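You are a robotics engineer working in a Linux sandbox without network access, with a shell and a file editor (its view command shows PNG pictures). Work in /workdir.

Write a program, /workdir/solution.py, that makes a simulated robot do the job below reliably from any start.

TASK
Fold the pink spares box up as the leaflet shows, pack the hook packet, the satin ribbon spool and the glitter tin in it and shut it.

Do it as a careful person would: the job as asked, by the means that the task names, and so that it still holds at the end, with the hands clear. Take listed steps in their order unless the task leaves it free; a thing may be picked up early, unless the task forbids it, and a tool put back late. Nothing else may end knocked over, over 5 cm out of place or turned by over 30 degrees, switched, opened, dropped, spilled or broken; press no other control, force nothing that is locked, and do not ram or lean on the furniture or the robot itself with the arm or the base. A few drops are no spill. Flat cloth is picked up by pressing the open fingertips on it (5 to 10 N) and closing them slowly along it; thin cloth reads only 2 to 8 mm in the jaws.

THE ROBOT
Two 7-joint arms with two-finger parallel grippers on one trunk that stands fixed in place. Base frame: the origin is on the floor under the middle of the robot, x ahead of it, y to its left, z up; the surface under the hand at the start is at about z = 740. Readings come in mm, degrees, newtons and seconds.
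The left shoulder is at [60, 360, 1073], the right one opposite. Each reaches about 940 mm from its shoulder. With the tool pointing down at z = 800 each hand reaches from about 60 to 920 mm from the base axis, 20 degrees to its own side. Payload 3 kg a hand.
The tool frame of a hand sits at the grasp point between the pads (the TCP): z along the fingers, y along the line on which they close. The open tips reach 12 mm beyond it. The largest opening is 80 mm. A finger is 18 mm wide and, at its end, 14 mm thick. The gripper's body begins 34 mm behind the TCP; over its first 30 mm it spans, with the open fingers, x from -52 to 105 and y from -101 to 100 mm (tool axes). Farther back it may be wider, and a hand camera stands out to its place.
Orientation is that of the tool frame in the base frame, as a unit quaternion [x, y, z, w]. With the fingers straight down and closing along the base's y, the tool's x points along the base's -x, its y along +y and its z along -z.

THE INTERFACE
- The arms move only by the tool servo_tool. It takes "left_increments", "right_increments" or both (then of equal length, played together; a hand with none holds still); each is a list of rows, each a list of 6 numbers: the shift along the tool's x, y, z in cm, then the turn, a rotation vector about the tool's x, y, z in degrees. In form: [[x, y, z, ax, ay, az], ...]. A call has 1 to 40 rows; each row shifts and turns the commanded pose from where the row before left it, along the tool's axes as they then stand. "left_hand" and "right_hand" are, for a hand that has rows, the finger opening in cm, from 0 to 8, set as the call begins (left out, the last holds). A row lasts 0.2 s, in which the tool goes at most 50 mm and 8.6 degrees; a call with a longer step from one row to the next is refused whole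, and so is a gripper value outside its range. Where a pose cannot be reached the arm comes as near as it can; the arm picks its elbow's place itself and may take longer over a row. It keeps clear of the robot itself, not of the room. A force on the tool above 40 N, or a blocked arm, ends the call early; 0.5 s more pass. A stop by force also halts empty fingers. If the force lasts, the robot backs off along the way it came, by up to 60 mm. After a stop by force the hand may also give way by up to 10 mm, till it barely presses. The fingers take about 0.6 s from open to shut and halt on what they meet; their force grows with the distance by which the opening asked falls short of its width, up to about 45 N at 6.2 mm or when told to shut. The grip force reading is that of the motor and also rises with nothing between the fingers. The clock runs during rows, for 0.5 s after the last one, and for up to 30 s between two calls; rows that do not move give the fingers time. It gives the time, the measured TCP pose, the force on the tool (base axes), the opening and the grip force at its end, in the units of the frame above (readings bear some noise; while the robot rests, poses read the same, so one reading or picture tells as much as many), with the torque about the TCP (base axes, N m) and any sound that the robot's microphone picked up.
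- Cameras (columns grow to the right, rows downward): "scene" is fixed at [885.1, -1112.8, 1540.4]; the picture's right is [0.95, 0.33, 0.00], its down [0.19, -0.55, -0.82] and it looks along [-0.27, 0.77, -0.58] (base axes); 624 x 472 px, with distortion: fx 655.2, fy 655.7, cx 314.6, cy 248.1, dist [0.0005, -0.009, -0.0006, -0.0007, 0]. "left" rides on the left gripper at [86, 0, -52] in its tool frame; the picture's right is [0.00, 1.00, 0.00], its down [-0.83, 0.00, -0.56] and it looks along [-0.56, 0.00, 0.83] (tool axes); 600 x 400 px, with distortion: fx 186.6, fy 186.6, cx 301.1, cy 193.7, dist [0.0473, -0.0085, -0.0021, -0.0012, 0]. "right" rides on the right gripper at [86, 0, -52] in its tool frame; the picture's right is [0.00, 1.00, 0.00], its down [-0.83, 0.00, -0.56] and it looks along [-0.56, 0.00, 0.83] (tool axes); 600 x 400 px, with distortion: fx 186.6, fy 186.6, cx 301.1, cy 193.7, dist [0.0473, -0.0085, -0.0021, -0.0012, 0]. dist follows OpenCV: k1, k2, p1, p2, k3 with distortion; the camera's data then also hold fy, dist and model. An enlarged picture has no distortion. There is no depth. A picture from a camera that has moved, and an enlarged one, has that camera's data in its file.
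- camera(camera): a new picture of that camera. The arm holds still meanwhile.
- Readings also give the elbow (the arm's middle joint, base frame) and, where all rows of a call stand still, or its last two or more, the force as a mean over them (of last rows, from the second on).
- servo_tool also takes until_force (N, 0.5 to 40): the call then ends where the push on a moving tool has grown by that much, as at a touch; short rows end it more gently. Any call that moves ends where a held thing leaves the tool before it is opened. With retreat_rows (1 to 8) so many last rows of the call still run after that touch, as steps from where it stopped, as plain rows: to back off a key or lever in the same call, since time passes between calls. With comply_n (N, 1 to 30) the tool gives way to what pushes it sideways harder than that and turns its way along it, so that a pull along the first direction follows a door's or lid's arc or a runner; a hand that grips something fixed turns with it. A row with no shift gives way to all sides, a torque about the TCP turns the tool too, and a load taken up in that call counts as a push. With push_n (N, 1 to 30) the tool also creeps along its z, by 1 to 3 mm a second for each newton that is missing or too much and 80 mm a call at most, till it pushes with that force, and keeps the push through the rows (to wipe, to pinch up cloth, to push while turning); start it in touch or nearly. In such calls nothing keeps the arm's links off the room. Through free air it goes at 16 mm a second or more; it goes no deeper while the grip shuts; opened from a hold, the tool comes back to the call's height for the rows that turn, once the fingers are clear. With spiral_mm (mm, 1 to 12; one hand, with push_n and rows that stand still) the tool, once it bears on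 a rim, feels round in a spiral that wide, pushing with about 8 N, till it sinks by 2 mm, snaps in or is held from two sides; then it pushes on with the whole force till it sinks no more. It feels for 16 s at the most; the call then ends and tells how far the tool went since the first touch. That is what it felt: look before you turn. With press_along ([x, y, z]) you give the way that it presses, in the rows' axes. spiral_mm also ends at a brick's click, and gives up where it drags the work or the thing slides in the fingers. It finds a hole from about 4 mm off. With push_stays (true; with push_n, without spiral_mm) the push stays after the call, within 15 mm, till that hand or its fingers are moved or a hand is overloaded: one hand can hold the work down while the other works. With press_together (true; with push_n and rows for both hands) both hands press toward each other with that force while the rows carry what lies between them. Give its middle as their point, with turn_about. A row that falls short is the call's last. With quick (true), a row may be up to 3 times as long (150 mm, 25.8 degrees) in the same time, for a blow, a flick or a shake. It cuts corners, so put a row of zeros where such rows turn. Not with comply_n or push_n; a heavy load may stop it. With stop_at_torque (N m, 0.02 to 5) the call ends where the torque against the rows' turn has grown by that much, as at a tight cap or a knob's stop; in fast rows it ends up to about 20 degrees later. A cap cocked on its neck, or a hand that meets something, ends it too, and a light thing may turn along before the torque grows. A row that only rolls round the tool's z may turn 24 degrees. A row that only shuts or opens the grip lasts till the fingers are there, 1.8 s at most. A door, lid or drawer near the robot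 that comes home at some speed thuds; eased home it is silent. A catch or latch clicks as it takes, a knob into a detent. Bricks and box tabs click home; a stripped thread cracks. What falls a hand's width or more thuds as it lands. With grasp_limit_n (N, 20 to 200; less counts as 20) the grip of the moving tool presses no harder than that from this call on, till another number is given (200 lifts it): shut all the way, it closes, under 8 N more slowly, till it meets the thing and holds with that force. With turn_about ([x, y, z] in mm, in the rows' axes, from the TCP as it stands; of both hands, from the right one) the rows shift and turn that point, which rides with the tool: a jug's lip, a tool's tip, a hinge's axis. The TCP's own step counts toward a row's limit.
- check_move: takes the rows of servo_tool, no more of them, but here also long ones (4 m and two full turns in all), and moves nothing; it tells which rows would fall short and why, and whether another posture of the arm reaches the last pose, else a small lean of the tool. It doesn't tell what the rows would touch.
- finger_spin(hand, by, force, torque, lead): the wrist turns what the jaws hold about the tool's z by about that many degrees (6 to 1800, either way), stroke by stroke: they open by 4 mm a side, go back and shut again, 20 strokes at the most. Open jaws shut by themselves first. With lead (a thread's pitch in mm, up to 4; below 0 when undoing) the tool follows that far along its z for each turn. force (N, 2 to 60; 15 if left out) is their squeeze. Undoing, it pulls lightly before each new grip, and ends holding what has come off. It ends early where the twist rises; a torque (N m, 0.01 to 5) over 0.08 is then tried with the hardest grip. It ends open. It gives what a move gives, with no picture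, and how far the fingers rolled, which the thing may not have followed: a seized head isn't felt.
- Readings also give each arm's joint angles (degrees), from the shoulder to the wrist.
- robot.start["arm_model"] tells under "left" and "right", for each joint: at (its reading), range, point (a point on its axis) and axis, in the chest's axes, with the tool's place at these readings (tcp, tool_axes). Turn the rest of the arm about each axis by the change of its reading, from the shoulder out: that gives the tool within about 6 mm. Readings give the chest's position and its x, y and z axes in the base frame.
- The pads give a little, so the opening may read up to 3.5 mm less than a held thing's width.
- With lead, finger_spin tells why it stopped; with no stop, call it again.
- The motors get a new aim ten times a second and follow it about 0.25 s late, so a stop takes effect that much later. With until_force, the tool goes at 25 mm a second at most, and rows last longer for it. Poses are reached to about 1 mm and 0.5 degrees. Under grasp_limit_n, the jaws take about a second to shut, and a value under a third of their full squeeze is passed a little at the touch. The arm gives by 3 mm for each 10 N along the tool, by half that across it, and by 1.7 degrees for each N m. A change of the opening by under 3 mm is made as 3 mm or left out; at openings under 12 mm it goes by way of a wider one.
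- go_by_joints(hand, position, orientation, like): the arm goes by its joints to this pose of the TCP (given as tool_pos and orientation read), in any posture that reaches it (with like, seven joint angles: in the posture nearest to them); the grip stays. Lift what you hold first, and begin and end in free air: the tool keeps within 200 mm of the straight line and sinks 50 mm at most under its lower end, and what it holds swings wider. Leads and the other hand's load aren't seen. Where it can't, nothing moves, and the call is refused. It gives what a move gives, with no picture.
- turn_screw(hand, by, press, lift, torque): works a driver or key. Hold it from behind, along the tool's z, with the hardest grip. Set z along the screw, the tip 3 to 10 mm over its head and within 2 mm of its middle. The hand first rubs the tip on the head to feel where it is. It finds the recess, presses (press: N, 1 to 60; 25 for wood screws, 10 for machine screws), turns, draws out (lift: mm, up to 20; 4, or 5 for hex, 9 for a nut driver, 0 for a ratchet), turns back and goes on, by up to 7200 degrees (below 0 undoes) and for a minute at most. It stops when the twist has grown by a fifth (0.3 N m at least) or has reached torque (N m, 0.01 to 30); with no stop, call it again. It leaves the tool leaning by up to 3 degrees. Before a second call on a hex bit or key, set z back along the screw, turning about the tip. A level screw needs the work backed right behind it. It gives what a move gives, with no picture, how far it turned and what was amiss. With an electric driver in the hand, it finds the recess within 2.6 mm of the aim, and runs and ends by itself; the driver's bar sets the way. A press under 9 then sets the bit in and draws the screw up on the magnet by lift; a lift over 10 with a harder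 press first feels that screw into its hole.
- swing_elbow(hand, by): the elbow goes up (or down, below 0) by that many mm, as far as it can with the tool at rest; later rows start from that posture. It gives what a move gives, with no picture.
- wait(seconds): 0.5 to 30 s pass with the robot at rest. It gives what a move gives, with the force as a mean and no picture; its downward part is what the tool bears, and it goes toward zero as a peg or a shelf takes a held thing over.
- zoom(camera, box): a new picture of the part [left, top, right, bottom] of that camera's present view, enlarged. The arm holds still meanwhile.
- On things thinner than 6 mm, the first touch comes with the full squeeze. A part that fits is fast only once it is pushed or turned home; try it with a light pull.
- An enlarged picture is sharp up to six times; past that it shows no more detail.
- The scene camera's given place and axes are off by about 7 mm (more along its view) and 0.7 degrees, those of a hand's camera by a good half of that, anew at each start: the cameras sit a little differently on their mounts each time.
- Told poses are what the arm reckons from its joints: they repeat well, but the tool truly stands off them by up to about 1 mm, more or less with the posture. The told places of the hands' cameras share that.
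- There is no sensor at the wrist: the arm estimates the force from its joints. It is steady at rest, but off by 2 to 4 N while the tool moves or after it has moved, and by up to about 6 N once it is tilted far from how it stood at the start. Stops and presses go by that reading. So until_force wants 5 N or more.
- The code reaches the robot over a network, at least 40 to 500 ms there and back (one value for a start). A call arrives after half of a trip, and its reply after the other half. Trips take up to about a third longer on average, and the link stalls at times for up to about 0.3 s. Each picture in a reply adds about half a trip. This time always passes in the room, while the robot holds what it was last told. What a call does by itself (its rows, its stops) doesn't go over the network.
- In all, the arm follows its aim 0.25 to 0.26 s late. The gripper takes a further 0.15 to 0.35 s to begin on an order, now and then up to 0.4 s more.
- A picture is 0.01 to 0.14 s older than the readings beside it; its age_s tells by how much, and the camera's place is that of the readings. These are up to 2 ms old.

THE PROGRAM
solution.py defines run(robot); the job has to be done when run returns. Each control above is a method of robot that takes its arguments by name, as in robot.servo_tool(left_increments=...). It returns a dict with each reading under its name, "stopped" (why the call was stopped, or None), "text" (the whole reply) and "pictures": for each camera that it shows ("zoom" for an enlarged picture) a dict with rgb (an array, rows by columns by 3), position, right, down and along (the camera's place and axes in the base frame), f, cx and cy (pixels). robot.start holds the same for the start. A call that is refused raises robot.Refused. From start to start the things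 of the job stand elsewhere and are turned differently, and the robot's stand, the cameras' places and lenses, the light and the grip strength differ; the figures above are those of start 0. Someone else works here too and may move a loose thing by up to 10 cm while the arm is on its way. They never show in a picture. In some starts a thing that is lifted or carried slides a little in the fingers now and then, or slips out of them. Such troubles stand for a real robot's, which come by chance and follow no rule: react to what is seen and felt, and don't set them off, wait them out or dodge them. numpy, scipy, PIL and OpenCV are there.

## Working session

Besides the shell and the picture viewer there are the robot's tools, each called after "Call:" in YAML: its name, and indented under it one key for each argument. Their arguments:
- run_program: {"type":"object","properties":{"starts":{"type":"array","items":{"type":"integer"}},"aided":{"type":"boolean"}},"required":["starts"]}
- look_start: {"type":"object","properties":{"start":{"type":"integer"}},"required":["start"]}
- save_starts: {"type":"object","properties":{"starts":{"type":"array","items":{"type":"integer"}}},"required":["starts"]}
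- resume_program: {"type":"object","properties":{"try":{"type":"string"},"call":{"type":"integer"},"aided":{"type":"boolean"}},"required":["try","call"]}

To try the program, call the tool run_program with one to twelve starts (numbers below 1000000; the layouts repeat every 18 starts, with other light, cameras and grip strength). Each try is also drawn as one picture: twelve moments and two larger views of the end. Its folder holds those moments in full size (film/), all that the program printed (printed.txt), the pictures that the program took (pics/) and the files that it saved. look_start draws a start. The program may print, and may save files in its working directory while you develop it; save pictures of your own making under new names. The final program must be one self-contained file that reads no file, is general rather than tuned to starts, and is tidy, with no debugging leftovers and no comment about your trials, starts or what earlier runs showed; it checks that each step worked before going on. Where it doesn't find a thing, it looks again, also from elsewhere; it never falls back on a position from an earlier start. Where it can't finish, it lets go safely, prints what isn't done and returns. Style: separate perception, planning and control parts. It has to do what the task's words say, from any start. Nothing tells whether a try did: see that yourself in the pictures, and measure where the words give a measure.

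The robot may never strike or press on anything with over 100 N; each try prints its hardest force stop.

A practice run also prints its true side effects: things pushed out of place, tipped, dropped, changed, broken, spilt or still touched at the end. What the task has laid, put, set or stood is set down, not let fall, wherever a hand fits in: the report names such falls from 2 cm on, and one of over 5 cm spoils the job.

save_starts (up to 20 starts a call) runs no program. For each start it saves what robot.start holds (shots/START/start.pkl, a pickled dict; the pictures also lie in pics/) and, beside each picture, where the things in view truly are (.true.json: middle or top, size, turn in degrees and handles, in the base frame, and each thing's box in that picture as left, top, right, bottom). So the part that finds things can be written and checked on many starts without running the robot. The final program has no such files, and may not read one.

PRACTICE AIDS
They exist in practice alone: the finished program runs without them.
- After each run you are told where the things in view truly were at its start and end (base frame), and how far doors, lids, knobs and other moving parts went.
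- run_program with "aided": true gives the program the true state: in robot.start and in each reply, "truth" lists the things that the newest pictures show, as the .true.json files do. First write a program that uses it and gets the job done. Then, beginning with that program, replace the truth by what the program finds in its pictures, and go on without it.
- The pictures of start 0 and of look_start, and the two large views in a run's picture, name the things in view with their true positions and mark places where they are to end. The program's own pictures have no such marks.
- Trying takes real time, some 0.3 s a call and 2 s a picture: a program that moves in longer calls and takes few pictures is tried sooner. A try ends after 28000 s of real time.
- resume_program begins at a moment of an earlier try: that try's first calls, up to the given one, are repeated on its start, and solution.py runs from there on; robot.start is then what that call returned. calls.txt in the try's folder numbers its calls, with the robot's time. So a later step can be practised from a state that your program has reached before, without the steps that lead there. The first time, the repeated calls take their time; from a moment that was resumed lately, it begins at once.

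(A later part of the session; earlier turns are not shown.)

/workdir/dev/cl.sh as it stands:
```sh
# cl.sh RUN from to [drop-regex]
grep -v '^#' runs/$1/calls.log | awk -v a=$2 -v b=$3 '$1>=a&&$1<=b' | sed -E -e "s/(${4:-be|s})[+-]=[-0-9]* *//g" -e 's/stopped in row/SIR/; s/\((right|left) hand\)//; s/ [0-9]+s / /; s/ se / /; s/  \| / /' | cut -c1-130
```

```bash
cd /workdir && cat src/d_ctrl.py; sh dev/cl.sh 066_start6 376 425 'w'
```

```text
# ======================================================================== control: the hands

GIVE = vec(0.15, 0.15, 0.3)     # how far the tool yields to a force along its axes, in mm/N


def row(a, b):
    """The servo row that leads from one pose to another."""
    turn = Rotation.from_matrix(a[1].T @ b[1]).as_rotvec(degrees=True)
    return np.concatenate([a[1].T @ (b[0] - a[0]) / 10, turn]).tolist()


class Hands:
    """Moves the arms and keeps their latest readings."""

    def __init__(self, robot, planner):
        self.robot, self.planner = robot, planner
        self.reading = dict(robot.start)
        self.aim = {hand: self.pose(hand) for hand in HANDS}
        self.mounts = {hand: np.zeros(len(MOUNT_PLAY)) for hand in HANDS}
        self.holding = None
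        self.clicks = 0         # heard since the present stroke began

    def note(self, reply):
        self.clicks += str(reply.get('heard')).count('click')
        self.reading.update(reply)
        return reply

    def pose(self, hand):
        return tool_pose(self.reading, hand)

    def width(self, hand):
        return self.reading[hand + '_grip_width']

    def joints(self, hand):
        return np.array(self.reading[hand + '_joint angles'], float)

    def force(self, hand):
        return np.array(self.reading[hand + '_ft_force'], float)

    def wait(self, seconds):
        self.note(self.robot.wait(seconds=seconds))

    def servo(self, hand, poses, opening=None, step=36, turn=8, **options):
        """Takes a hand through poses (base frame). Tells whether it got to the last one."""
        path = [self.aim[hand]]
        for pose in poses:
            path += between(path[-1], pose, step, turn)
        if opening is not None:
            options[hand + '_hand'] = opening / 10
        done, jolts = 0, 0
        while done < len(path) - 1:
            part = [self.aim[hand]] + path[done + 1:done + 41]
            options[hand + '_increments'] = [row(a, b) for a, b in zip(part, part[1:])]
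            reply = self.note(self.robot.servo_tool(**options))
            if reply['stopped'] or any('out of reach' in name for name in reply):
                self.aim[hand] = self.pose(hand)
                jolts += 1
                if 'limit' in (reply['stopped'] or ''):
                    self.press_again(other(hand))
                if not reply['stopped'] or 'until_force' in options or jolts > 1:
                    return False
                nearest = np.argmin([np.linalg.norm(p - self.aim[hand][0]) for p, _ in part])
                path = [self.aim[hand]] + between(self.aim[hand], part[nearest], step, turn) + path[done + nearest + 1:]
                done = 0
            else:
                done += len(part) - 1
                self.aim[hand] = part[-1]
        return True

    def travel(self, hand, q, box, pace=60):
        """Takes an arm to a posture by a clear way. Tells whether it got there."""
        arm = self.planner.arms[hand]
        if np.abs(q - self.joints(hand)).max() < 0.3:
            return True
        for _ in range(2):
            route = self.planner.route(hand, self.joints(hand), q, self.joints(other(hand)), box)
            if route is None:
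                return False
            if self.glide(hand, route.first, pace) and (route.elbow is None or self.set_elbow(hand, route.elbow) and self.glide(hand, route.rest, pace)):
                if arm.apart(self.joints(hand), q) < 28:
                    return True
        return False

    def glide(self, hand, line, pace):
        """Takes a hand through the poses of a row of postures."""
        arm = self.planner.arms[hand]
        return len(line) < 2 or self.servo(hand, list(zip(*arm.forward(arm.spread(line)[1:])[:2])), step=pace, turn=pace / 3.75, quick=True)

    def set_elbow(self, hand, q):
        p, R = self.aim[hand]
        try:
            reply = self.note(self.robot.go_by_joints(hand=hand, position=p.tolist(), orientation=Rotation.from_matrix(R).as_quat().tolist(), like=q.tolist()))
        except self.robot.Refused:
            return False
        if reply['stopped']:
            self.aim[hand] = self.pose(hand)
        return not reply['stopped'] and self.planner.arms[hand].apart(self.joints(hand), q) < 28

    def park(self, hand, box):
        q = self.planner.park(self.joints(hand))
        return np.abs(q - self.joints(hand))[[1, 3]].max() < 12 or self.travel(hand, q, box)

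    def bring(self, choice, box, pace=60):
        """Takes a hand to the start of its stroke, after moving the other one if that is idle and in the way."""
        hand, idle = choice.hand, other(choice.hand)
        if self.holding is None:
            aside = self.planner.out_of_the_way(choice, self.joints(hand), self.joints(idle), True)
            if not (self.travel(idle, aside, box) or self.park(hand, box) and self.travel(idle, aside, box)):
                return False
        return self.travel(hand, choice.postures[0], box, pace)

    def follow(self, hand, box, legs):
        """Plays the legs of a stroke. What a push feels of the card shifts the box for the legs after it."""
        self.clicks = 0
        box = box.changed(shift=-vec(*self.mounts[hand][6:], 0) @ box.R)     # as this arm reckons its place
        for leg in legs:
            options = dict(leg.options)
            dwell, push, press, snap, release, _ = (options.pop(name, None) for name in ('dwell', 'push', 'press', 'snap', 'release', 'hold'))
            if release:
                self.lift_holder()
            if push is not None:
                push = box.R @ push
                options.update(push_n=float(np.linalg.norm(push)), press_along=(self.aim[hand][1].T @ unit(push)).tolist())
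            if not self.servo(hand, [box.place(k) for k in leg.keys], leg.opening, **options):
                return False
            if push is not None:
                shift = self.crept(hand, push)
                if all(k is leg.keys[0] for k in leg.keys):
                    box.origin = box.origin + shift
                    if np.linalg.norm(shift) > 14:
                        return False
            if press is not None:
                self.press(hand, box.R @ press, rows=22)
            if snap is not None:
                self.snap(hand, box.R @ snap)
            if dwell:
                self.wait(dwell)
        return True

    def snap(self, hand, toward):
        """Presses the pinched front wall down with the palm, rocking the hand a little, till its tabs click; then lets go."""
        (p, R), sunk = self.aim[hand], 0.0
        for i in range(12):
            if self.clicks >= 2:
                break
            sunk += np.clip((35 - self.force(hand)[2]) / 3.5, 0, 6)
            self.servo(hand, [(p - sunk * Z, leaned(R, toward, min(i, 4 + i // 8)))] * (2 if i < 3 else 8))
        self.servo(hand, [(p - (sunk - 5) * Z, R)], 34)
        self.aim[hand] = self.pose(hand)

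    def back_off(self, hand, opening=None):
        """Gets a hand clear after a stroke that was cut short."""
        p, R = self.aim[hand] = self.pose(hand)
        if opening is not None:
            self.servo(hand, [(p, R)], opening)
            p, R = self.aim[hand] = self.pose(hand)
        self.servo(hand, [(p + 8 * Z - gap * R[:, 2], R) for gap in (0, 25, max(TABLE_Z + HOVER - p[2], 40))])

    def crept(self, hand, force):
        """How far a push has taken the hand along its force. The aim is put right by that."""
        p, R = self.aim[hand]
        give = R @ (GIVE * (R.T @ force))
        shift = unit(force) * (unit(force) @ (self.pose(hand)[0] + give - p))
        self.aim[hand] = p + shift, R
        return shift

    def press(self, hand, force, rows, shift=0.0, **options):
        p, R = self.aim[hand]
        self.aim[hand] = p + shift, R
        options[hand + '_increments'] = [row((p, R), self.aim[hand])] + [[0] * 6] * (rows - 1)
        self.note(self.robot.servo_tool(push_n=float(np.linalg.norm(force)), press_along=(R.T @ unit(force)).tolist(), **options))
        self.crept(hand, force)

    def hold(self, box, choice):
        """Presses the box on the table and leaves the push standing."""
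        if not self.follow(choice.hand, box, choice.legs):
            return False
        self.holding, self.foothold = choice, self.pose(choice.hand)[0]
        self.press_again(choice.hand)
        return abs(self.pose(choice.hand)[0][2] - box.place(choice.legs[0].keys[-1])[0][2]) < 7

    def press_again(self, hand):
        """Renews the push of a holding hand. The arm yields sideways under it, and that is taken back."""
        if self.holding is not None and self.holding.hand == hand:
            force = self.holding.legs[0].options['hold']
            self.press(hand, -force * Z, rows=4)
            drift = self.foothold - self.pose(hand)[0] + GIVE[0] * self.force(hand)
            self.press(hand, -force * Z, rows=3, shift=np.clip(drift, -6, 6) * vec(1, 1, 0), push_stays=True)

    def let_go(self, box):
        """Ends a hold. The working hand leaves first, since it may be in the holder's way."""
        if self.holding is not None:
            holder, worker = self.holding.hand, other(self.holding.hand)
            self.travel(worker, self.planner.out_of_the_way(self.holding, self.joints(holder), self.joints(worker), False), box)
            self.lift_holder()

    def lift_holder(self):
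        if self.holding is not None:
            hand, self.holding = self.holding.hand, None
            p, R = self.aim[hand]
            self.servo(hand, [(p + height * Z - gap * R[:, 2], R) for height, gap in ((5, 0), (16, 0), (16, 16), (16, HOVER - 14))])
            self.aim[hand] = self.pose(hand)
377 r 10 [-197 93 347] F [1 -1 3] w36 H2 [596 -156 69] be+=82 be-=84 flap=58 front=90 fe-=90 inner=103 s-=89 top=76 
378 go l 0 [376 310 347] F [-0 -1 -1] w0 H3 [596 -156 69] be+=82 be-=84 flap=58 front=90 fe-=90 inner=103 s-=89 top=76 
379 l 17 [42 189 140] F [1 -1 0] w0 H2 [596 -156 69] be+=82 be-=84 flap=58 inner=103 s+=89 s-=89 top=76 
381 l 8 [41 189 16] F [-1 -1 2] w50 H2 [596 -156 69] be+=82 be-=84 flap=58 fe+=90 inner=103 s+=89 s-=89 
382 l 4 [40 189 15] F [5 7 27] w50 H2 [597 -157 69] be+=82 be-=84 flap=58 fe+=90 inner=103 s+=89 s-=89 
383 l 3 [40 189 15] F [2 4 28] w50 H2 [597 -157 69] be+=82 be-=84 flap=58 fe+=90 inner=103 s+=89 s-=89 
384 go r 0 [-196 94 347] F [-0 -1 3] w36 H29 [597 -157 69] be+=82 be-=84 flap=58 fe+=90 inner=103 s+=89 s-=89 
385 r 8 [-143 195 137] F [-0 0 2] w36 H28 [597 -157 69] be+=82 be-=84 flap=58 fe+=90 inner=103 s+=89 s-=89 
387 r 6 [-142 194 22] F [1 -1 1] w7 H1 SIR 6 : F at 40 N [598 -157 69] be+=82 be-=84 flap=58 fe+=90 inner=103 s+=89 s-=89 
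388 l 4 [40 187 15] F [2 8 30] w50 H2 [598 -158 69] be+=82 be-=84 flap=58 fe+=90 inner=103 s+=89 s-=89 
389 l 3 [40 187 15] F [2 -1 26] w50 H2 [598 -158 69] be+=82 be-=84 flap=58 fe+=90 inner=103 s+=89 s-=89 
390 r 2 [-143 196 19] F [0 -0 1] w1 H2 SIR 2 : the arm was blocked (hand on something outside); the commanded pose is now the m | 
391 r 5 [-147 195 134] F [-0 -1 1] w1 H1 [599 -157 69] be+=82 be-=84 flap=58 fe+=90 inner=103 s+=89 s-=89 
394 r 4 [-155 134 218] F [1 0 1] w1 H1 [599 -157 69] be+=82 be-=84 flap=58 fe+=90 inner=103 s+=89 s-=89 
395 go r 0 [-156 135 217] F [1 0 3] w1 H1 [599 -157 69] be+=82 be-=84 flap=58 fe+=90 inner=103 s+=89 s-=89 
396 r 5 [-197 98 347] F [-0 -1 2] w1 H1 [599 -157 69] be+=82 be-=84 flap=58 fe+=90 inner=103 s+=89 s-=89 
397 l 6 [42 190 142] F [-1 -1 -2] w50 H2 [599 -157 69] be+=82 be-=84 flap=58 inner=103 s+=89 s-=89 top=76 
398 l 6 [70 20 209] F [-0 -1 -1] w50 H2 [599 -157 69] be+=82 be-=84 front=90 fe+=90 fe-=90 inner=103 s+=89 s-=89 top=76 
400 go l 0 [70 21 210] F [-2 -2 -1] w50 H2 [599 -157 69] be+=82 be-=84 front=90 fe+=90 fe-=90 inner=103 s+=89 s-=89 top=76 
401 l 13 [379 311 347] F [-1 -0 -1] w50 H1 [599 -157 69] be+=82 be-=84 flap=58 front=90 fe-=90 inner=103 s-=89 top=76 
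402 r 7 [-70 20 211] F [-0 -0 3] w1 H2 [599 -157 69] be+=82 be-=84 front=90 fe+=90 fe-=90 inner=103 s+=89 s-=89 top=76 
404 r 7 [-197 96 347] F [1 0 2] w1 H2 [599 -157 69] be+=82 be-=84 flap=58 front=90 fe-=90 inner=103 s-=89 top=76 
405 l 11 [99 149 165] F [-0 0 -0] w50 H2 [599 -157 69] be+=82 be-=84 flap=58 fe+=90 inner=103 s+=89 top=76 
406 go l 0 [100 150 165] F [-1 0 -0] w50 H2 [599 -157 69] be+=82 be-=84 flap=58 fe+=90 inner=103 s+=89 top=76 
407 l 3 [41 150 140] F [-1 -1 0] w50 H2 [599 -157 69] be+=82 be-=84 flap=58 inner=103 s+=89 s-=89 top=76 
409 l 8 [41 150 16] F [1 -1 -2] w50 H2 [599 -157 69] be+=82 be-=84 flap=58 fe+=90 inner=103 s+=89 s-=89 
410 l 4 [41 150 15] F [6 7 29] w50 H2 [599 -158 69] be+=82 be-=84 flap=58 fe+=90 inner=103 s+=89 s-=89 
411 l 3 [41 150 15] F [2 2 27] w50 H2 [599 -158 69] be+=82 be-=84 flap=58 fe+=90 inner=103 s+=89 s-=89 
412 go r 0 [-196 97 347] F [0 -0 2] w1 H27 [599 -158 69] be+=82 be-=84 flap=58 fe+=90 inner=103 s+=89 s-=89 
413 r 8 [-143 183 137] F [0 -0 2] w1 H27 [599 -158 69] be+=82 be-=84 flap=58 fe+=90 inner=103 s+=89 s-=89 
415 r 6 [-142 183 12] F [2 -0 6] w1 H29 [599 -158 69] be+=82 be-=84 flap=58 fe+=90 inner=103 s+=89 s-=89 
416 r 22 [-68 181 36] F [0 -1 7] w0 H2 SIR 22 : F at 40 N [600 -156 69] be+=82 be-=84 flap=58 fe+=90 inner=103 s+=89 s-=89 
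417 l 4 [41 147 15] F [6 7 26] w50 H5 [600 -156 69] be+=82 be-=84 flap=58 fe+=90 inner=103 s+=89 s-=89 
418 l 3 [41 147 15] F [6 2 27] w50 H5 [600 -156 69] be+=82 be-=84 flap=58 fe+=90 inner=103 s+=89 s-=89 
419 r 4 [-67 183 34] F [-1 -0 3] w0 H1 SIR 4 : F at 42 N [601 -154 69] be+=82 be-=84 flap=58 fe+=90 inner=103 s+=89 s-=89 
420 l 4 [42 147 15] F [6 9 27] w50 H4 [601 -153 69] be+=82 be-=84 flap=58 fe+=90 inner=103 s+=89 s-=89 
421 l 3 [42 147 15] F [5 2 28] w50 H4 [601 -153 69] be+=82 be-=84 flap=58 fe+=90 inner=103 s+=89 s-=89 
422 r 4 [-86 183 130] F [2 -0 2] w0 H26 [601 -153 69] be+=82 be-=84 flap=58 fe+=90 inner=103 s+=89 s-=89 
425 r 6 [-130 188 288] F [-0 -1 2] w0 H29 [601 -153 69] be+=82 be-=84 flap=58 fe+=90 inner=103 s+=89 s-=89 
```

```bash
cd /workdir && ls runs/066_start6 runs/066_start6/film | head -40; grep -n "^38[5-9]\|^39[01]" runs/066_start6/calls.txt | cut -c1-300; for s in 0 3 8 9 10 12; do echo == $s; grep -v "see\|  ok\|spot\|in box\|PICK\|Grip" runs/066_start$s/log.txt | grep -B1 '!\|FAIL\|NO WAY\|REVIEW\|None' | grep -v "^--\|click" | cut -c1-140; done
```

```text
runs/066_start6:
calls.log
calls.txt
data.pkl
film
film.png
log.txt
pics
printed.txt
solution.py
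world.pkl

runs/066_start6/film:
00_0s.png
01_54s.png
02_113s.png
03_166s.png
04_233s.png
05_336s.png
06_466s.png
07_644s.png
08_884s.png
09_1034s.png
10_1219s.png
11_1416s.png
385:385 747.7 s servo_tool
386:386 747.8 s camera
387:387 750.1 s servo_tool
388:388 751.5 s servo_tool
389:389 752.7 s servo_tool
390:390 753.7 s servo_tool
391:391 755.3 s servo_tool
== 0
#66 143s PRISE UP THE SIDE-
#103 222s   REVIEW off 0.9 sup 0.87 s- 0/0
#234 510s ROLL THE INNER WALL IN
#277 584s   REVIEW off 0.7 sup 0.88 front 54/52 top 34/35 inner 82/81 s+ 89/88 s- 88/88 fe+ 99/86 fe- 98/86
#277 584s ROLL THE INNER WALL IN
#429 899s FOLD THE FLAP OVER
#434 909s ! l stopped in row 6 (left hand): F at 40 N 
#438 914s ! l stopped in row 3 (left hand): F at 40 N 
#445 932s FOLD THE WING- OVER
#462 966s ! r stopped in row 2 (right hand): F at 40 N 
== 3
#62 118s PRISE UP THE SIDE-
#100 186s   REVIEW off 0.3 sup 0.89 s- 1/0
#100 186s PRISE UP THE SIDE-
#131 240s   REVIEW off 0.8 sup 0.87 s- 1/1
#253 487s ROLL THE INNER WALL IN
== 8
#189 395s ROLL THE INNER WALL IN
#203 419s ! r stopped in row 2 (right hand): the held thing left the tool; the commanded pose is now the measured one
#215 434s TURN THE BACK EAR+ IN
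#219 443s ! l stopped in row 2 (left hand): F at 40 N 
#343 692s FOLD THE WING- OVER
#347 701s ! r stopped in row 2 (right hand): F at 40 N 
#355 713s   NO WAY left [33 7] [8 -30 0 146 0 64 26] [84 45 -25 85 19 55 -67] [23 38 2 114 17 65 15]
#356 716s FOLD THE WING- OVER
#361 723s   NO WAY left [33 5] [8 -30 0 146 0 64 26] [86 41 -25 92 18 53 114] [21 36 2 116 14 57 14]
#370 738s FOLD THE WING- OVER
#381 759s ! r stopped in row 6 (right hand): F at 40 N 
#385 764s ! r stopped in row 2 (right hand): F at 40 N 
#392 780s FOLD THE WING+ OVER
#397 794s ! r stopped in row 8 (left hand): F at 57 N right hand out of reach, appro:row 8 (row 8: the arm would meet the other arm; short b
#398 796s ! r stopped in row 3 (left hand): F at 54 N 
#401 804s ! r stopped in row 5 (left hand): F at 40 N 
#402 805s ! r right hand out of reach, appro:row 1 (row 1: the arm would meet the other arm; short by 9.0 mm and 2.0 degrees)
#402 805s   NO WAY right [-10 -12] [110 -26 -88 150 -44 38 0] [28 0 -0 152 -0 28 -31] [45 30 0 118 -2 36 -104]
#403 806s ! r right hand out of reach, appro:row 1 (row 1: the arm would meet the other arm; short by 14.0 mm and 2.0 degrees)
#404 807s ! r right hand out of reach, appro:row 1 (row 1: the arm would meet the other arm; short by 19.0 mm and 2.0 degrees)
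#404 807s   NO WAY right [-10 -6] [109 -26 -87 150 -44 38 0] [28 0 -0 152 -0 28 -61] [45 30 0 118 -2 36 -104]
#409 818s ! r stopped in row 4 (left hand): F at 51 N 
#410 819s ! r stopped in row 4 (left hand): F at 41 N 
#413 824s ! r right hand out of reach, appro:row 4 (row 4: the arm would meet the other arm; short by 7.0 mm and 10.0 degrees)
#414 825s ! r right hand out of reach, appro:row 1 (row 1: the arm would meet the other arm; short by 4.0 mm and 5.0 degrees)
#414 825s   NO WAY right [-6 -46] [23 2 3 151 1 26 -38] [29 -0 0 152 -0 28 0] [46 36 -1 114 -4 46 -101]
#417 832s ! r stopped in row 6 (right hand): F at 40 N 
#418 833s ! r stopped in row 3 (right hand): F at 40 N 
#419 834s FOLD THE WING+ OVER
#422 840s ! r right hand out of reach, appro:row 5 (row 5: the arm would meet the other arm; short by 7.0 mm and 3.0 degrees)
#423 841s ! r right hand out of reach, appro:row 1 (row 1: the arm would meet the other arm; short by 5.0 mm and 2.0 degrees)
#423 841s   NO WAY right [-11 -22] [-12 8 36 145 -2 28 -63] [-10 7 35 144 -8 30 -56] [46 37 -1 112 -4 48 -100]
#424 842s ! l stopped in row 2 (left hand): F at 42 N 
#436 862s   REVIEW off 1.4 sup 0.89
== 9
#62 128s PRISE UP THE SIDE-
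#66 140s ! r stopped in row 2 (right hand): F at 40 N 
#153 323s FOLD THE INNER WALL OVER
#169 353s ! r stopped in row 4 (left hand): F at 40 N 
#190 391s ROLL THE INNER WALL IN
#206 418s ! r stopped in row 2 (right hand): the held thing left the tool; the commanded pose is now the measured one
#337 675s FOLD THE WING- OVER
#354 707s ! r stopped in row 6 (right hand): F at 40 N 
#358 712s ! r stopped in row 3 (right hand): F at 40 N 
#383 766s LIFT THE BACK WALL
#385 774s ! r stopped in row 2 (right hand): F at 40 N 
== 10
#184 366s ROLL THE INNER WALL IN
#198 389s ! r stopped in row 2 (right hand): the held thing left the tool; the commanded pose is now the measured one
#201 393s ! r stopped in row 2 (right hand): the held thing left the tool; the commanded pose is now the measured one
#354 671s FOLD THE WING- OVER
#369 701s ! r stopped in row 6 (right hand): the arm was blocked; the commanded pose is now the measured one
#370 702s ! r stopped in row 2 (left hand): the arm was blocked (hand on something outside); the commanded pose is now the m
#371 704s   FAILED r cost 5 hold [42 150] [9 -5 0]
#383 718s   REVIEW off 0.9 sup 0.94 w- 22/22
#430 807s LIFT THE BACK WALL
#434 817s ! r stopped in row 2 (right hand): F at 40 N 
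== 12
#155 353s FOLD THE INNER WALL OVER
#159 364s ! l stopped in row 2 (left hand): F at 40 N 
#192 430s ROLL THE INNER WALL IN
#206 457s ! r stopped in row 2 (right hand): the held thing left the tool; the commanded pose is now the measured one
#263 584s PRISE UP THE WING+
#267 594s ! l stopped in row 2 (left hand): F at 40 N 
#343 748s FOLD THE FLAP OVER
#343 748s   NO WAY left [6 18] [68 31 -0 104 -4 43 -32] [71 30 -0 107 -3 42 -118] [23 32 2 125 4 61 4]
#343 748s   NO WAY left [6 10] [68 31 -0 104 -4 43 -32] [8 -30 0 146 0 64 -32] [23 32 2 125 4 61 4]
#362 799s MOVE [40 0] 0 2s
#366 812s ! r stopped in row 2 (right hand): F at 40 N 
```

```bash
cd /workdir && sed -n 170,382p src/a_geom.py
```

```text
        return LOCKED if self.angles.get('front', 0) > 80 else {}

    def apart(self, other):
        """How far the corners of the base are from those of another place."""
        return np.linalg.norm(self.to_world(PANELS['base'].outline) - other.to_world(PANELS['base'].outline), axis=1).max()


# ======================================================================== the things and the room

PACKET, SPOOL, TIN = 'hook packet', 'satin ribbon spool', 'glitter tin'
SHAPES = {PACKET: (60, 38, 0), SPOOL: (50, 50, 25), TIN: (41, 41, 20.5)}        # length, width, corner radius
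THING_HEIGHT = 18.0
LEAFLET = (420, 297)


class Thing:
    """One of the things to pack, by the middle of its underside and the heading of its length."""

    def __init__(self, name, foot, yaw=0.0):
        self.name, self.foot, self.yaw = name, foot, yaw

    def beyond_outline(self, points):
        length, width, corner = SHAPES[self.name]
        excess = np.abs((points[..., :2] - self.foot[:2]) @ rot(Z, self.yaw)[:2, :2]) - vec(length, width) / 2 + corner
        return np.linalg.norm(np.maximum(excess, 0), axis=-1) + np.minimum(excess.max(-1), 0) - corner

    def distance(self, points):
        side, above = self.beyond_outline(points), points[..., 2] - self.foot[2] - THING_HEIGHT
        return np.hypot(np.maximum(side, 0), np.maximum(above, 0)) + np.minimum(np.maximum(side, above), 0)

    def near(self, other):
        return np.abs(other.beyond_outline(self.outline())).max() < 9

    def outline(self):
        length, width, corner = SHAPES[self.name]
        around = np.array([heading(angle) for angle in range(0, 360, 15)])
        reach = np.full(len(around), corner) if corner else 0.5 / np.abs(around[:, :2] / (length, width)).max(1)
        return self.foot + (around * reach[:, None]) @ rot(Z, self.yaw).T


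class Block:
    """A cuboid in the room that the arms have to keep off."""

    def __init__(self, centre, axes, size):
        self.centre, self.axes, self.half = centre, axes, vec(*size) / 2

    def distance(self, points):
        excess = np.abs((points - self.centre) @ self.axes) - self.half
        return np.linalg.norm(np.maximum(excess, 0), axis=-1) + np.minimum(excess.max(-1), 0)


class Clutter:
    """Whatever else stands on the table, as a field of distances to points on it."""

    CORNER, CELL, CELLS = vec(150, -750, TABLE_Z), 5.0, np.array([210, 300, 36])

    def __init__(self, points):
        points = points + np.clip(2 * (points[:, 2:] - TABLE_Z - 60), 0, 25) * Z        # the tips of thin things hardly show
        cells = np.round((points - self.CORNER) / self.CELL).astype(int)
        solid = np.zeros(self.CELLS, bool)
        solid[tuple(cells[((cells >= 0) & (cells < self.CELLS)).all(1)].T)] = True
        solid[-1, 0, 0] = True
        solid = np.logical_or.accumulate(solid[..., ::-1], 2)[..., ::-1]
        self.field = (ndimage.distance_transform_edt(~solid) * self.CELL).astype(np.float32)

    def distance(self, points):
        cells = np.round((points - self.CORNER) / self.CELL).astype(int)
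        inside = np.clip(cells, 0, self.CELLS - 1)
        return self.field[tuple(np.moveaxis(inside, -1, 0))] + self.CELL * np.abs(cells - inside).max(-1)


class Room:
    """The obstacles, the things to pack and the top of the table."""

    def __init__(self, fixtures, table_corners):
        self.fixtures, self.things = fixtures, {}
        self.borders = ConvexHull(table_corners).equations

    def distance(self, points, but=None):
        things = [thing for name, thing in self.things.items() if name != but]
        return np.min([obstacle.distance(points) for obstacle in self.fixtures + things], 0)

    def on_table(self, points):
        """How far points are inside the table's edge."""
        return -(points[..., :2] @ self.borders[:, :2].T + self.borders[:, 2]).max(-1)


# ======================================================================== the arms

def _hand_balls():
    """Balls (x, y, z, radius in the tool frame) that fill the hand and the link that carries it."""
    balls = [(0, y, 66, 20) for y in range(-81, 82, 18)] + [(0, y, 100, 27) for y in range(-75, 76, 25)]
    balls += [(-39, y, h, 14) for y in (-22, 0, 22) for h in (70, 86)]
    balls += [(96, 0, 77, 19), (70, 0, 90, 8), (48, 0, 100, 8), (0, -62, 163, 28), (0, 80, 140, 20)]
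    balls += [(0, 0, h, 46) for h in (160, 195, 230, 265)]
    return np.array([(x, y, TIP - h, r) for x, y, h, r in balls], float)


HAND_BALLS = _hand_balls()
HAND_RADII = HAND_BALLS[:, 3]
FINGER_RADII = vec(11, 13, 11, 13, 9, 9)
FOREARM_BALLS = np.array([(0, -25, 52), (0, 20, 55), (0, 72, 53), (-55, 62, 52), (-115, 48, 54), (-175, 32, 58),
                          (-60, 0, 50), (-240, 5, 60), (-300, 0, 58)], float)     # along it, inward, radius
ARM_RADII = np.concatenate([HAND_RADII, FOREARM_BALLS[:, 2], [72, 68, 68, 68]])
MARGINS = np.select([ARM_RADII > 65, ARM_RADII > 40], [33, 13])       # the robot insists on these gaps at its upper arms and other links
KEEP_APART = (ARM_RADII[:, None] + ARM_RADII + np.maximum(MARGINS[:, None], MARGINS)).astype(np.float32)


def finger_balls(opening):
    """Centres (tool frame) of the balls of FINGER_RADII: four for the shanks of the fingers, then two for their tips."""
    side, out, height = vec(1, 1, -1, -1, 1, -1), vec(8, 15, 8, 15, 7, 7), vec(21, 35, 21, 35, 9, 9)
    across = side * (np.asarray(opening)[..., None] / 2 + out)
    return across[..., None] * Y + (TIP - height)[:, None] * Z


class Arm:
    """Kinematics and bulk of one arm. The methods work on stacks of postures."""

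    def __init__(self, start, hand):
        model = start['arm_model'][hand]
        chest, at = np.array(start['chest axes'], float).T, np.array(start['chest position'], float)
        self.zero = np.array(model['at'], float)
        self.low, self.high = np.array(model['range'], float).T
        self.axes = np.array([unit(chest @ a) for a in model['axis']])
        self.points = np.array(model['point'], float) @ chest.T + at
        self.tcp, self.tool = chest @ model['tcp'] + at, chest @ np.array(model['tool_axes'], float).T
        self.cross = np.array([np.cross(np.eye(3), a) for a in self.axes])
        self.shoulder = self.points[0]
        self.inward = -np.sign(self.shoulder[1])

    def forward(self, q):
        """TCP, tool axes, and a point and the axis of each joint."""
        turn = np.radians(q - self.zero)[:, :, None, None]
        turns = np.eye(3) + np.sin(turn) * self.cross + (1 - np.cos(turn)) * (self.cross @ self.cross)
        R, t = np.tile(np.eye(3), (len(q), 1, 1)), np.zeros((len(q), 3))
        points, axes = [], []
        for i in range(7):
            points.append(R @ self.points[i] + t)
            axes.append(R @ self.axes[i])
            R = R @ turns[:, i]
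            t = points[-1] - R @ self.points[i]
        return R @ self.tcp + t, R @ self.tool, np.stack(points, 1), np.stack(axes, 1)

    def inverse(self, p, R, q, steps, swivel=None):
        """Postures near q that reach the poses, and by how much they miss them."""
        for step in range(steps):
            tcp, tool, points, axes = self.forward(q)
            error = np.concatenate([(p - tcp) / 300, Rotation.from_matrix(R @ tool.transpose(0, 2, 1)).as_rotvec()], 1)
            Jt = np.concatenate([np.cross(axes, tcp[:, None] - points) / 300, axes], 2)
            J = Jt.transpose(0, 2, 1)
            dq = np.zeros(q.shape + (1,))
            if swivel is not None and step < steps - 4:
                dq[:, 2, 0] = 0.6 * np.radians(swivel - q[:, 2])
            dq = (dq + Jt @ np.linalg.solve(J @ Jt + 1e-3 * np.eye(6), error[..., None] - J @ dq))[..., 0]
            dq *= np.minimum(1, 0.5 / (np.abs(dq).max(1, keepdims=True) + 1e-9))
            q = np.clip(q + np.degrees(dq), self.low, self.high)
        return q, 300 * np.linalg.norm(error, axis=1)

    def postures(self, p, R, swivel):
        """Elbow-up postures for the poses, with the last joint as near to the middle of its range as can be."""
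        q = np.tile(vec(0, 20, 0, 120, 0, 45, 0), (len(p), 1))
        q[:, 0] = self.axes[0, 2] * np.degrees(np.arctan2(p[:, 1] - self.shoulder[1], p[:, 0] - self.shoulder[0]))
        _, tool, _, axes = self.forward(q)
        roll = np.degrees(np.arctan2((R[:, :, 0] * tool[:, :, 1]).sum(1), (R[:, :, 0] * tool[:, :, 0]).sum(1)))
        roll *= (axes[:, 6] * tool[:, :, 2]).sum(1)
        middle = (self.low[6] + self.high[6]) / 2
        q[:, 6] = np.clip((roll - middle + 180) % 360 - 180 + middle, self.low[6], self.high[6])
        return self.inverse(p, R, q, 22, swivel)

    def track(self, p, R, q):
        """The postures in which the servo would follow rows of poses from postures q, and by how much it would miss each."""
        path, misses = [q], [np.zeros(len(q))]
        for i in range(1, p.shape[1]):
            shift, turn = np.abs(p[:, i] - p[:, i - 1]).max(), np.abs(R[:, i] - R[:, i - 1]).max()
            q, miss = self.inverse(p[:, i], R[:, i], q, 5 if shift > 25 or turn > 0.1 else 3) if shift + turn > 1e-6 else (q, misses[-1])
            path.append(q)
            misses.append(miss)
        return np.stack(path, 1), np.stack(misses, 1)

    def spread(self, stops, count=None):
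        """Postures along straight lines from stop to stop, closer together toward both ends."""
        stops = np.array(stops)
        steps = np.maximum(np.abs(np.diff(stops, axis=0)).max(1) / 12, np.linalg.norm(np.diff(self.forward(stops)[0], axis=0), axis=1) / 40)
        marks = np.append(0, np.cumsum(steps + 1e-6))
        share = np.linspace(0, 1, count or int(marks[-1]) + 3)
        share = share / 2 + (1 - np.cos(np.pi * share)) / 4
        return np.column_stack([np.interp(share * marks[-1], marks, joint) for joint in stops.T])

    def margin(self, q):
        """Degrees left to the nearest joint limit or to a stretched elbow."""
        return np.minimum(np.minimum(q - self.low, self.high - q).min(-1), q[..., 3] - 32)

    def balls(self, q):
        """Centres of the balls of ARM_RADII."""
        tcp, tool, points, axes = self.forward(q)
        elbow, wrist = points[:, 3], points[:, 4]
        along = axes[:, 4] * np.sign(((wrist - elbow) * axes[:, 4]).sum(1))[:, None]
        links = [wrist + a * along + self.inward * b * axes[:, 5] for a, b, _ in FOREARM_BALLS]
        links += [elbow] + [self.shoulder + k * (points[:, 2] - self.shoulder) for k in (0.2, 0.5, 0.8)]
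        hand = tcp[:, None] + HAND_BALLS[:, :3] @ tool.transpose(0, 2, 1)
        return np.concatenate([hand, np.stack(links, 1)], 1)

    def apart(self, q, other):
        """How far any part of the arm is from where it would be in another posture."""
        return np.linalg.norm(np.subtract(*self.balls(np.array([q, other]))), axis=1).max()


def gap_between(sweep, stands):
    """Least room to spare between the sweep of one arm and each of the stands of the other (stacks of ball centres)."""
    centres, others = ((balls - sweep[0, 0]).reshape(-1, 3).astype(np.float32) for balls in (sweep, stands))
    squares = (centres ** 2).sum(1)[:, None] - 2 * centres @ others.T
    nearest = squares.reshape(sweep.shape[:2] + stands.shape[:2]).min(0) + (others ** 2).sum(1).reshape(stands.shape[:2])
    return (np.sqrt(np.abs(nearest)) - KEEP_APART[:, None]).min((0, 2))
```

```bash
cd /workdir && sh dev/cl.sh 066_start10 364 371 'w' | cut -c1-210; echo; sh dev/cl.sh 066_start9 352 360 'w' | cut -c1-170; echo; sh dev/cl.sh 066_start0 432 440 'w' | cut -c1-170; echo;  sh dev/cl.sh 066_start8 379 400 'w' | cut -c1-150; cat runs/066_start6/printed.txt | head
```

```text
364 l 4 [41 148 15] F [5 7 28] w51 H2 [584 -167 74] be+=82 be-=84 flap=58 fe+=90 inner=98 s+=89 s-=89 
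365 l 3 [41 148 15] F [2 2 28] w51 H2 [584 -167 74] be+=82 be-=84 flap=58 fe+=90 inner=98 s+=89 s-=89 
366 go r 0 [-175 100 347] F [-1 -0 -1] w50 H29 [584 -167 74] be+=82 be-=84 flap=58 fe+=90 inner=98 s+=89 s-=89 
367 r 9 [-143 183 137] F [-1 -2 -1] w50 H28 [584 -167 74] be+=82 be-=84 flap=58 fe+=90 inner=98 s+=89 s-=89 
369 r 6 [-143 184 15] F [0 0 -1] w0 H4 SIR 6 : the arm was blocked; the commanded pose is now the measured one | [584 -167 74] be+
370 r 2 [-143 184 17] F [-2 -1 -1] w0 H4 SIR 2 : the arm was blocked (hand on something outside); the commanded pose is now the m 
371 r 5 [-147 184 133] F [-2 -2 -1] w0 H2 [585 -167 74] be+=82 be-=84 flap=58 fe+=90 inner=98 s+=89 s-=89 

352 r 11 [-143 194 137] F [1 -1 -1] w52 H28 [579 -149 16] be+=84 be-=84 flap=59 fe+=90 inner=100 s+=89 s-=89 
354 r 6 [-143 195 13] F [0 1 0] w9 H3 SIR 6 : F at 40 N [578 -149 16] be+=84 be-=84 flap=59 fe+=90 inner=100 s+=89 s-=89 
355 l 4 [44 149 18] F [-8 6 28] w51 H1 [579 -150 16] be+=84 be-=84 flap=59 fe+=90 inner=100 s+=89 s-=89 
356 l 3 [44 149 18] F [0 -2 28] w51 H1 [579 -150 16] be+=84 be-=84 flap=59 fe+=90 inner=100 s+=89 s-=89 
357 r 1 [-143 195 13] F [2 1 2] w0 H29 [579 -150 16] be+=84 be-=84 flap=59 fe+=90 inner=100 s+=89 s-=89 
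358 r 22 [-138 195 13] F [1 -0 -0] w10 H4 SIR 3 : F at 40 N [579 -150 16] be+=84 be-=84 flap=59 fe+=90 inner=100 s+=89 s-=89 
359 l 4 [45 148 17] F [-8 6 27] w51 H1 [580 -150 16] be+=84 be-=84 flap=59 fe+=90 inner=100 s+=89 s-=89 
360 l 3 [45 148 17] F [3 -4 28] w50 H1 [580 -150 16] be+=84 be-=84 flap=59 fe+=90 inner=100 s+=89 s-=89 

432 l 6 [45 301 137] F [-1 1 -1] w80 H27 [564 -198 26] be+=83 be-=85 flap=23 fe-=90 inner=101 s+=89 s-=89 
434 l 6 [44 300 15] F [0 -2 1] w0 H3 SIR 6 : F at 40 N [564 -197 26] be+=83 be-=85 flap=23 fe-=90 inner=101 s+=89 s-=89 
435 r 4 [-38 173 17] F [-5 -0 29] w50 H1 [564 -197 26] be+=83 be-=85 flap=23 fe-=90 inner=101 s+=89 s-=89 
436 r 3 [-38 173 17] F [-0 -3 28] w50 H1 [564 -197 26] be+=83 be-=85 flap=23 fe-=90 inner=101 s+=89 s-=89 
437 l 1 [44 301 12] F [-1 1 6] w0 H27 [564 -197 26] be+=83 be-=85 flap=23 fe-=90 inner=101 s+=89 s-=89 
438 l 22 [44 292 13] F [-2 -0 -0] w0 H4 SIR 3 : F at 40 N [564 -197 26] be+=83 be-=85 flap=23 fe-=90 inner=101 s+=89 s-=89 
439 r 4 [-38 173 17] F [-7 -2 29] w50 H2 [564 -197 26] be+=83 be-=85 flap=23 fe-=90 inner=101 s+=89 s-=89 
440 r 3 [-38 173 17] F [-3 -4 28] w50 H2 [564 -197 26] be+=83 be-=85 flap=23 fe-=90 inner=101 s+=89 s-=89 

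379 r 7 [-143 195 136] F [1 -0 -1] w36 H28 [616 -225 58] be+=82 be-=85 flap=58 fe+=90 inner=101 s+=89 s-=89 
381 r 6 [-142 195 13] F [-1 1 -1] w0 H2 SIR 6 : F at 40 N [615 -225 58] be+=82 be-=85 flap=58 fe+=90 inner=101 s+=89 s-=89 
382 l 4 [39 189 15] F [3 11 29] w51 H2 [616 -226 58] be+=82 be-=85 flap=58 fe+=90 inner=101 s+=89 s-=89 
383 l 3 [39 189 15] F [-0 -2 26] w51 H2 [616 -226 58] be+=82 be-=85 flap=58 fe+=90 inner=101 s+=89 s-=89 
384 r 1 [-142 195 13] F [-1 0 0] w0 H29 [616 -226 58] be+=82 be-=85 flap=58 fe+=90 inner=101 s+=89 s-=89 
385 r 22 [-140 195 13] F [-0 -0 -1] w0 H4 SIR 2 : F at 40 N [616 -226 58] be+=82 be-=85 flap=58 fe+=90 inner=101 s+=89 s-=89 
386 l 4 [39 188 15] F [5 11 28] w51 H1 [617 -226 58] be+=82 be-=85 flap=58 fe+=90 inner=101 s+=89 s-=89 
387 l 3 [39 188 15] F [-1 -4 26] w50 H1 [617 -226 58] be+=82 be-=85 flap=58 fe+=90 inner=101 s+=89 s-=89 
388 r 23 [-64 194 24] F [-4 -0 2] w0 H28 [616 -226 58] be+=82 be-=85 flap=58 fe+=90 inner=101 s+=89 s-=89 
389 wa r 0 [-64 195 24] F [-4 -0 2] w0 H28 [616 -226 58] be+=82 be-=85 flap=58 fe+=90 inner=101 s+=89 s-=89 
390 r 10 [-108 194 136] F [-2 0 -2] w0 H27 [616 -226 58] be+=82 be-=85 flap=58 fe+=90 inner=101 s+=89 s-=89 
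393 r 10 [-182 82 279] F [0 1 -0] w0 H26 [616 -226 58] be+=82 be-=85 flap=58 fe+=90 inner=101 s+=89 s-=89 
394 go r 0 [-182 82 279] F [0 1 -0] w0 H28 [616 -226 58] be+=82 be-=85 flap=58 fe+=90 inner=101 s+=89 s-=89 
395 r 3 [-162 110 347] F [-0 -0 -2] w0 H28 [616 -226 58] be+=82 be-=85 flap=58 fe+=90 inner=101 s+=89 s-=89 
396 l 6 [43 195 128] F [2 1 -1] w50 H2 [613 -223 58] be+=82 be-=85 flap=58 inner=101 s+=89 s-=89 top=78 
397 r 8 [-55 153 195] F [2 -0 -0] w0 H4 SIR 8 : F at 57 N right hand out of reach, appro:row 8 (row 8: the arm would meet the othe
398 r 3 [-50 162 174] F [3 1 -1] w0 H5 SIR 3 : F at 54 N [613 -223 58] be+=82 be-=85 flap=58 fe-=90 s+=89 s-=89 top=78 
399 r 8 [-79 207 275] F [-0 -0 0] w0 H2 [613 -223 58] be+=82 be-=85 flap=58 fe+=90 s+=89 s-=89 top=78 
400 go r 0 [-78 207 275] F [0 -1 -0] w0 H1 [613 -223 58] be+=82 be-=85 flap=58 fe+=90 s+=89 s-=89 top=78 
unfinished could not shut the lid
```

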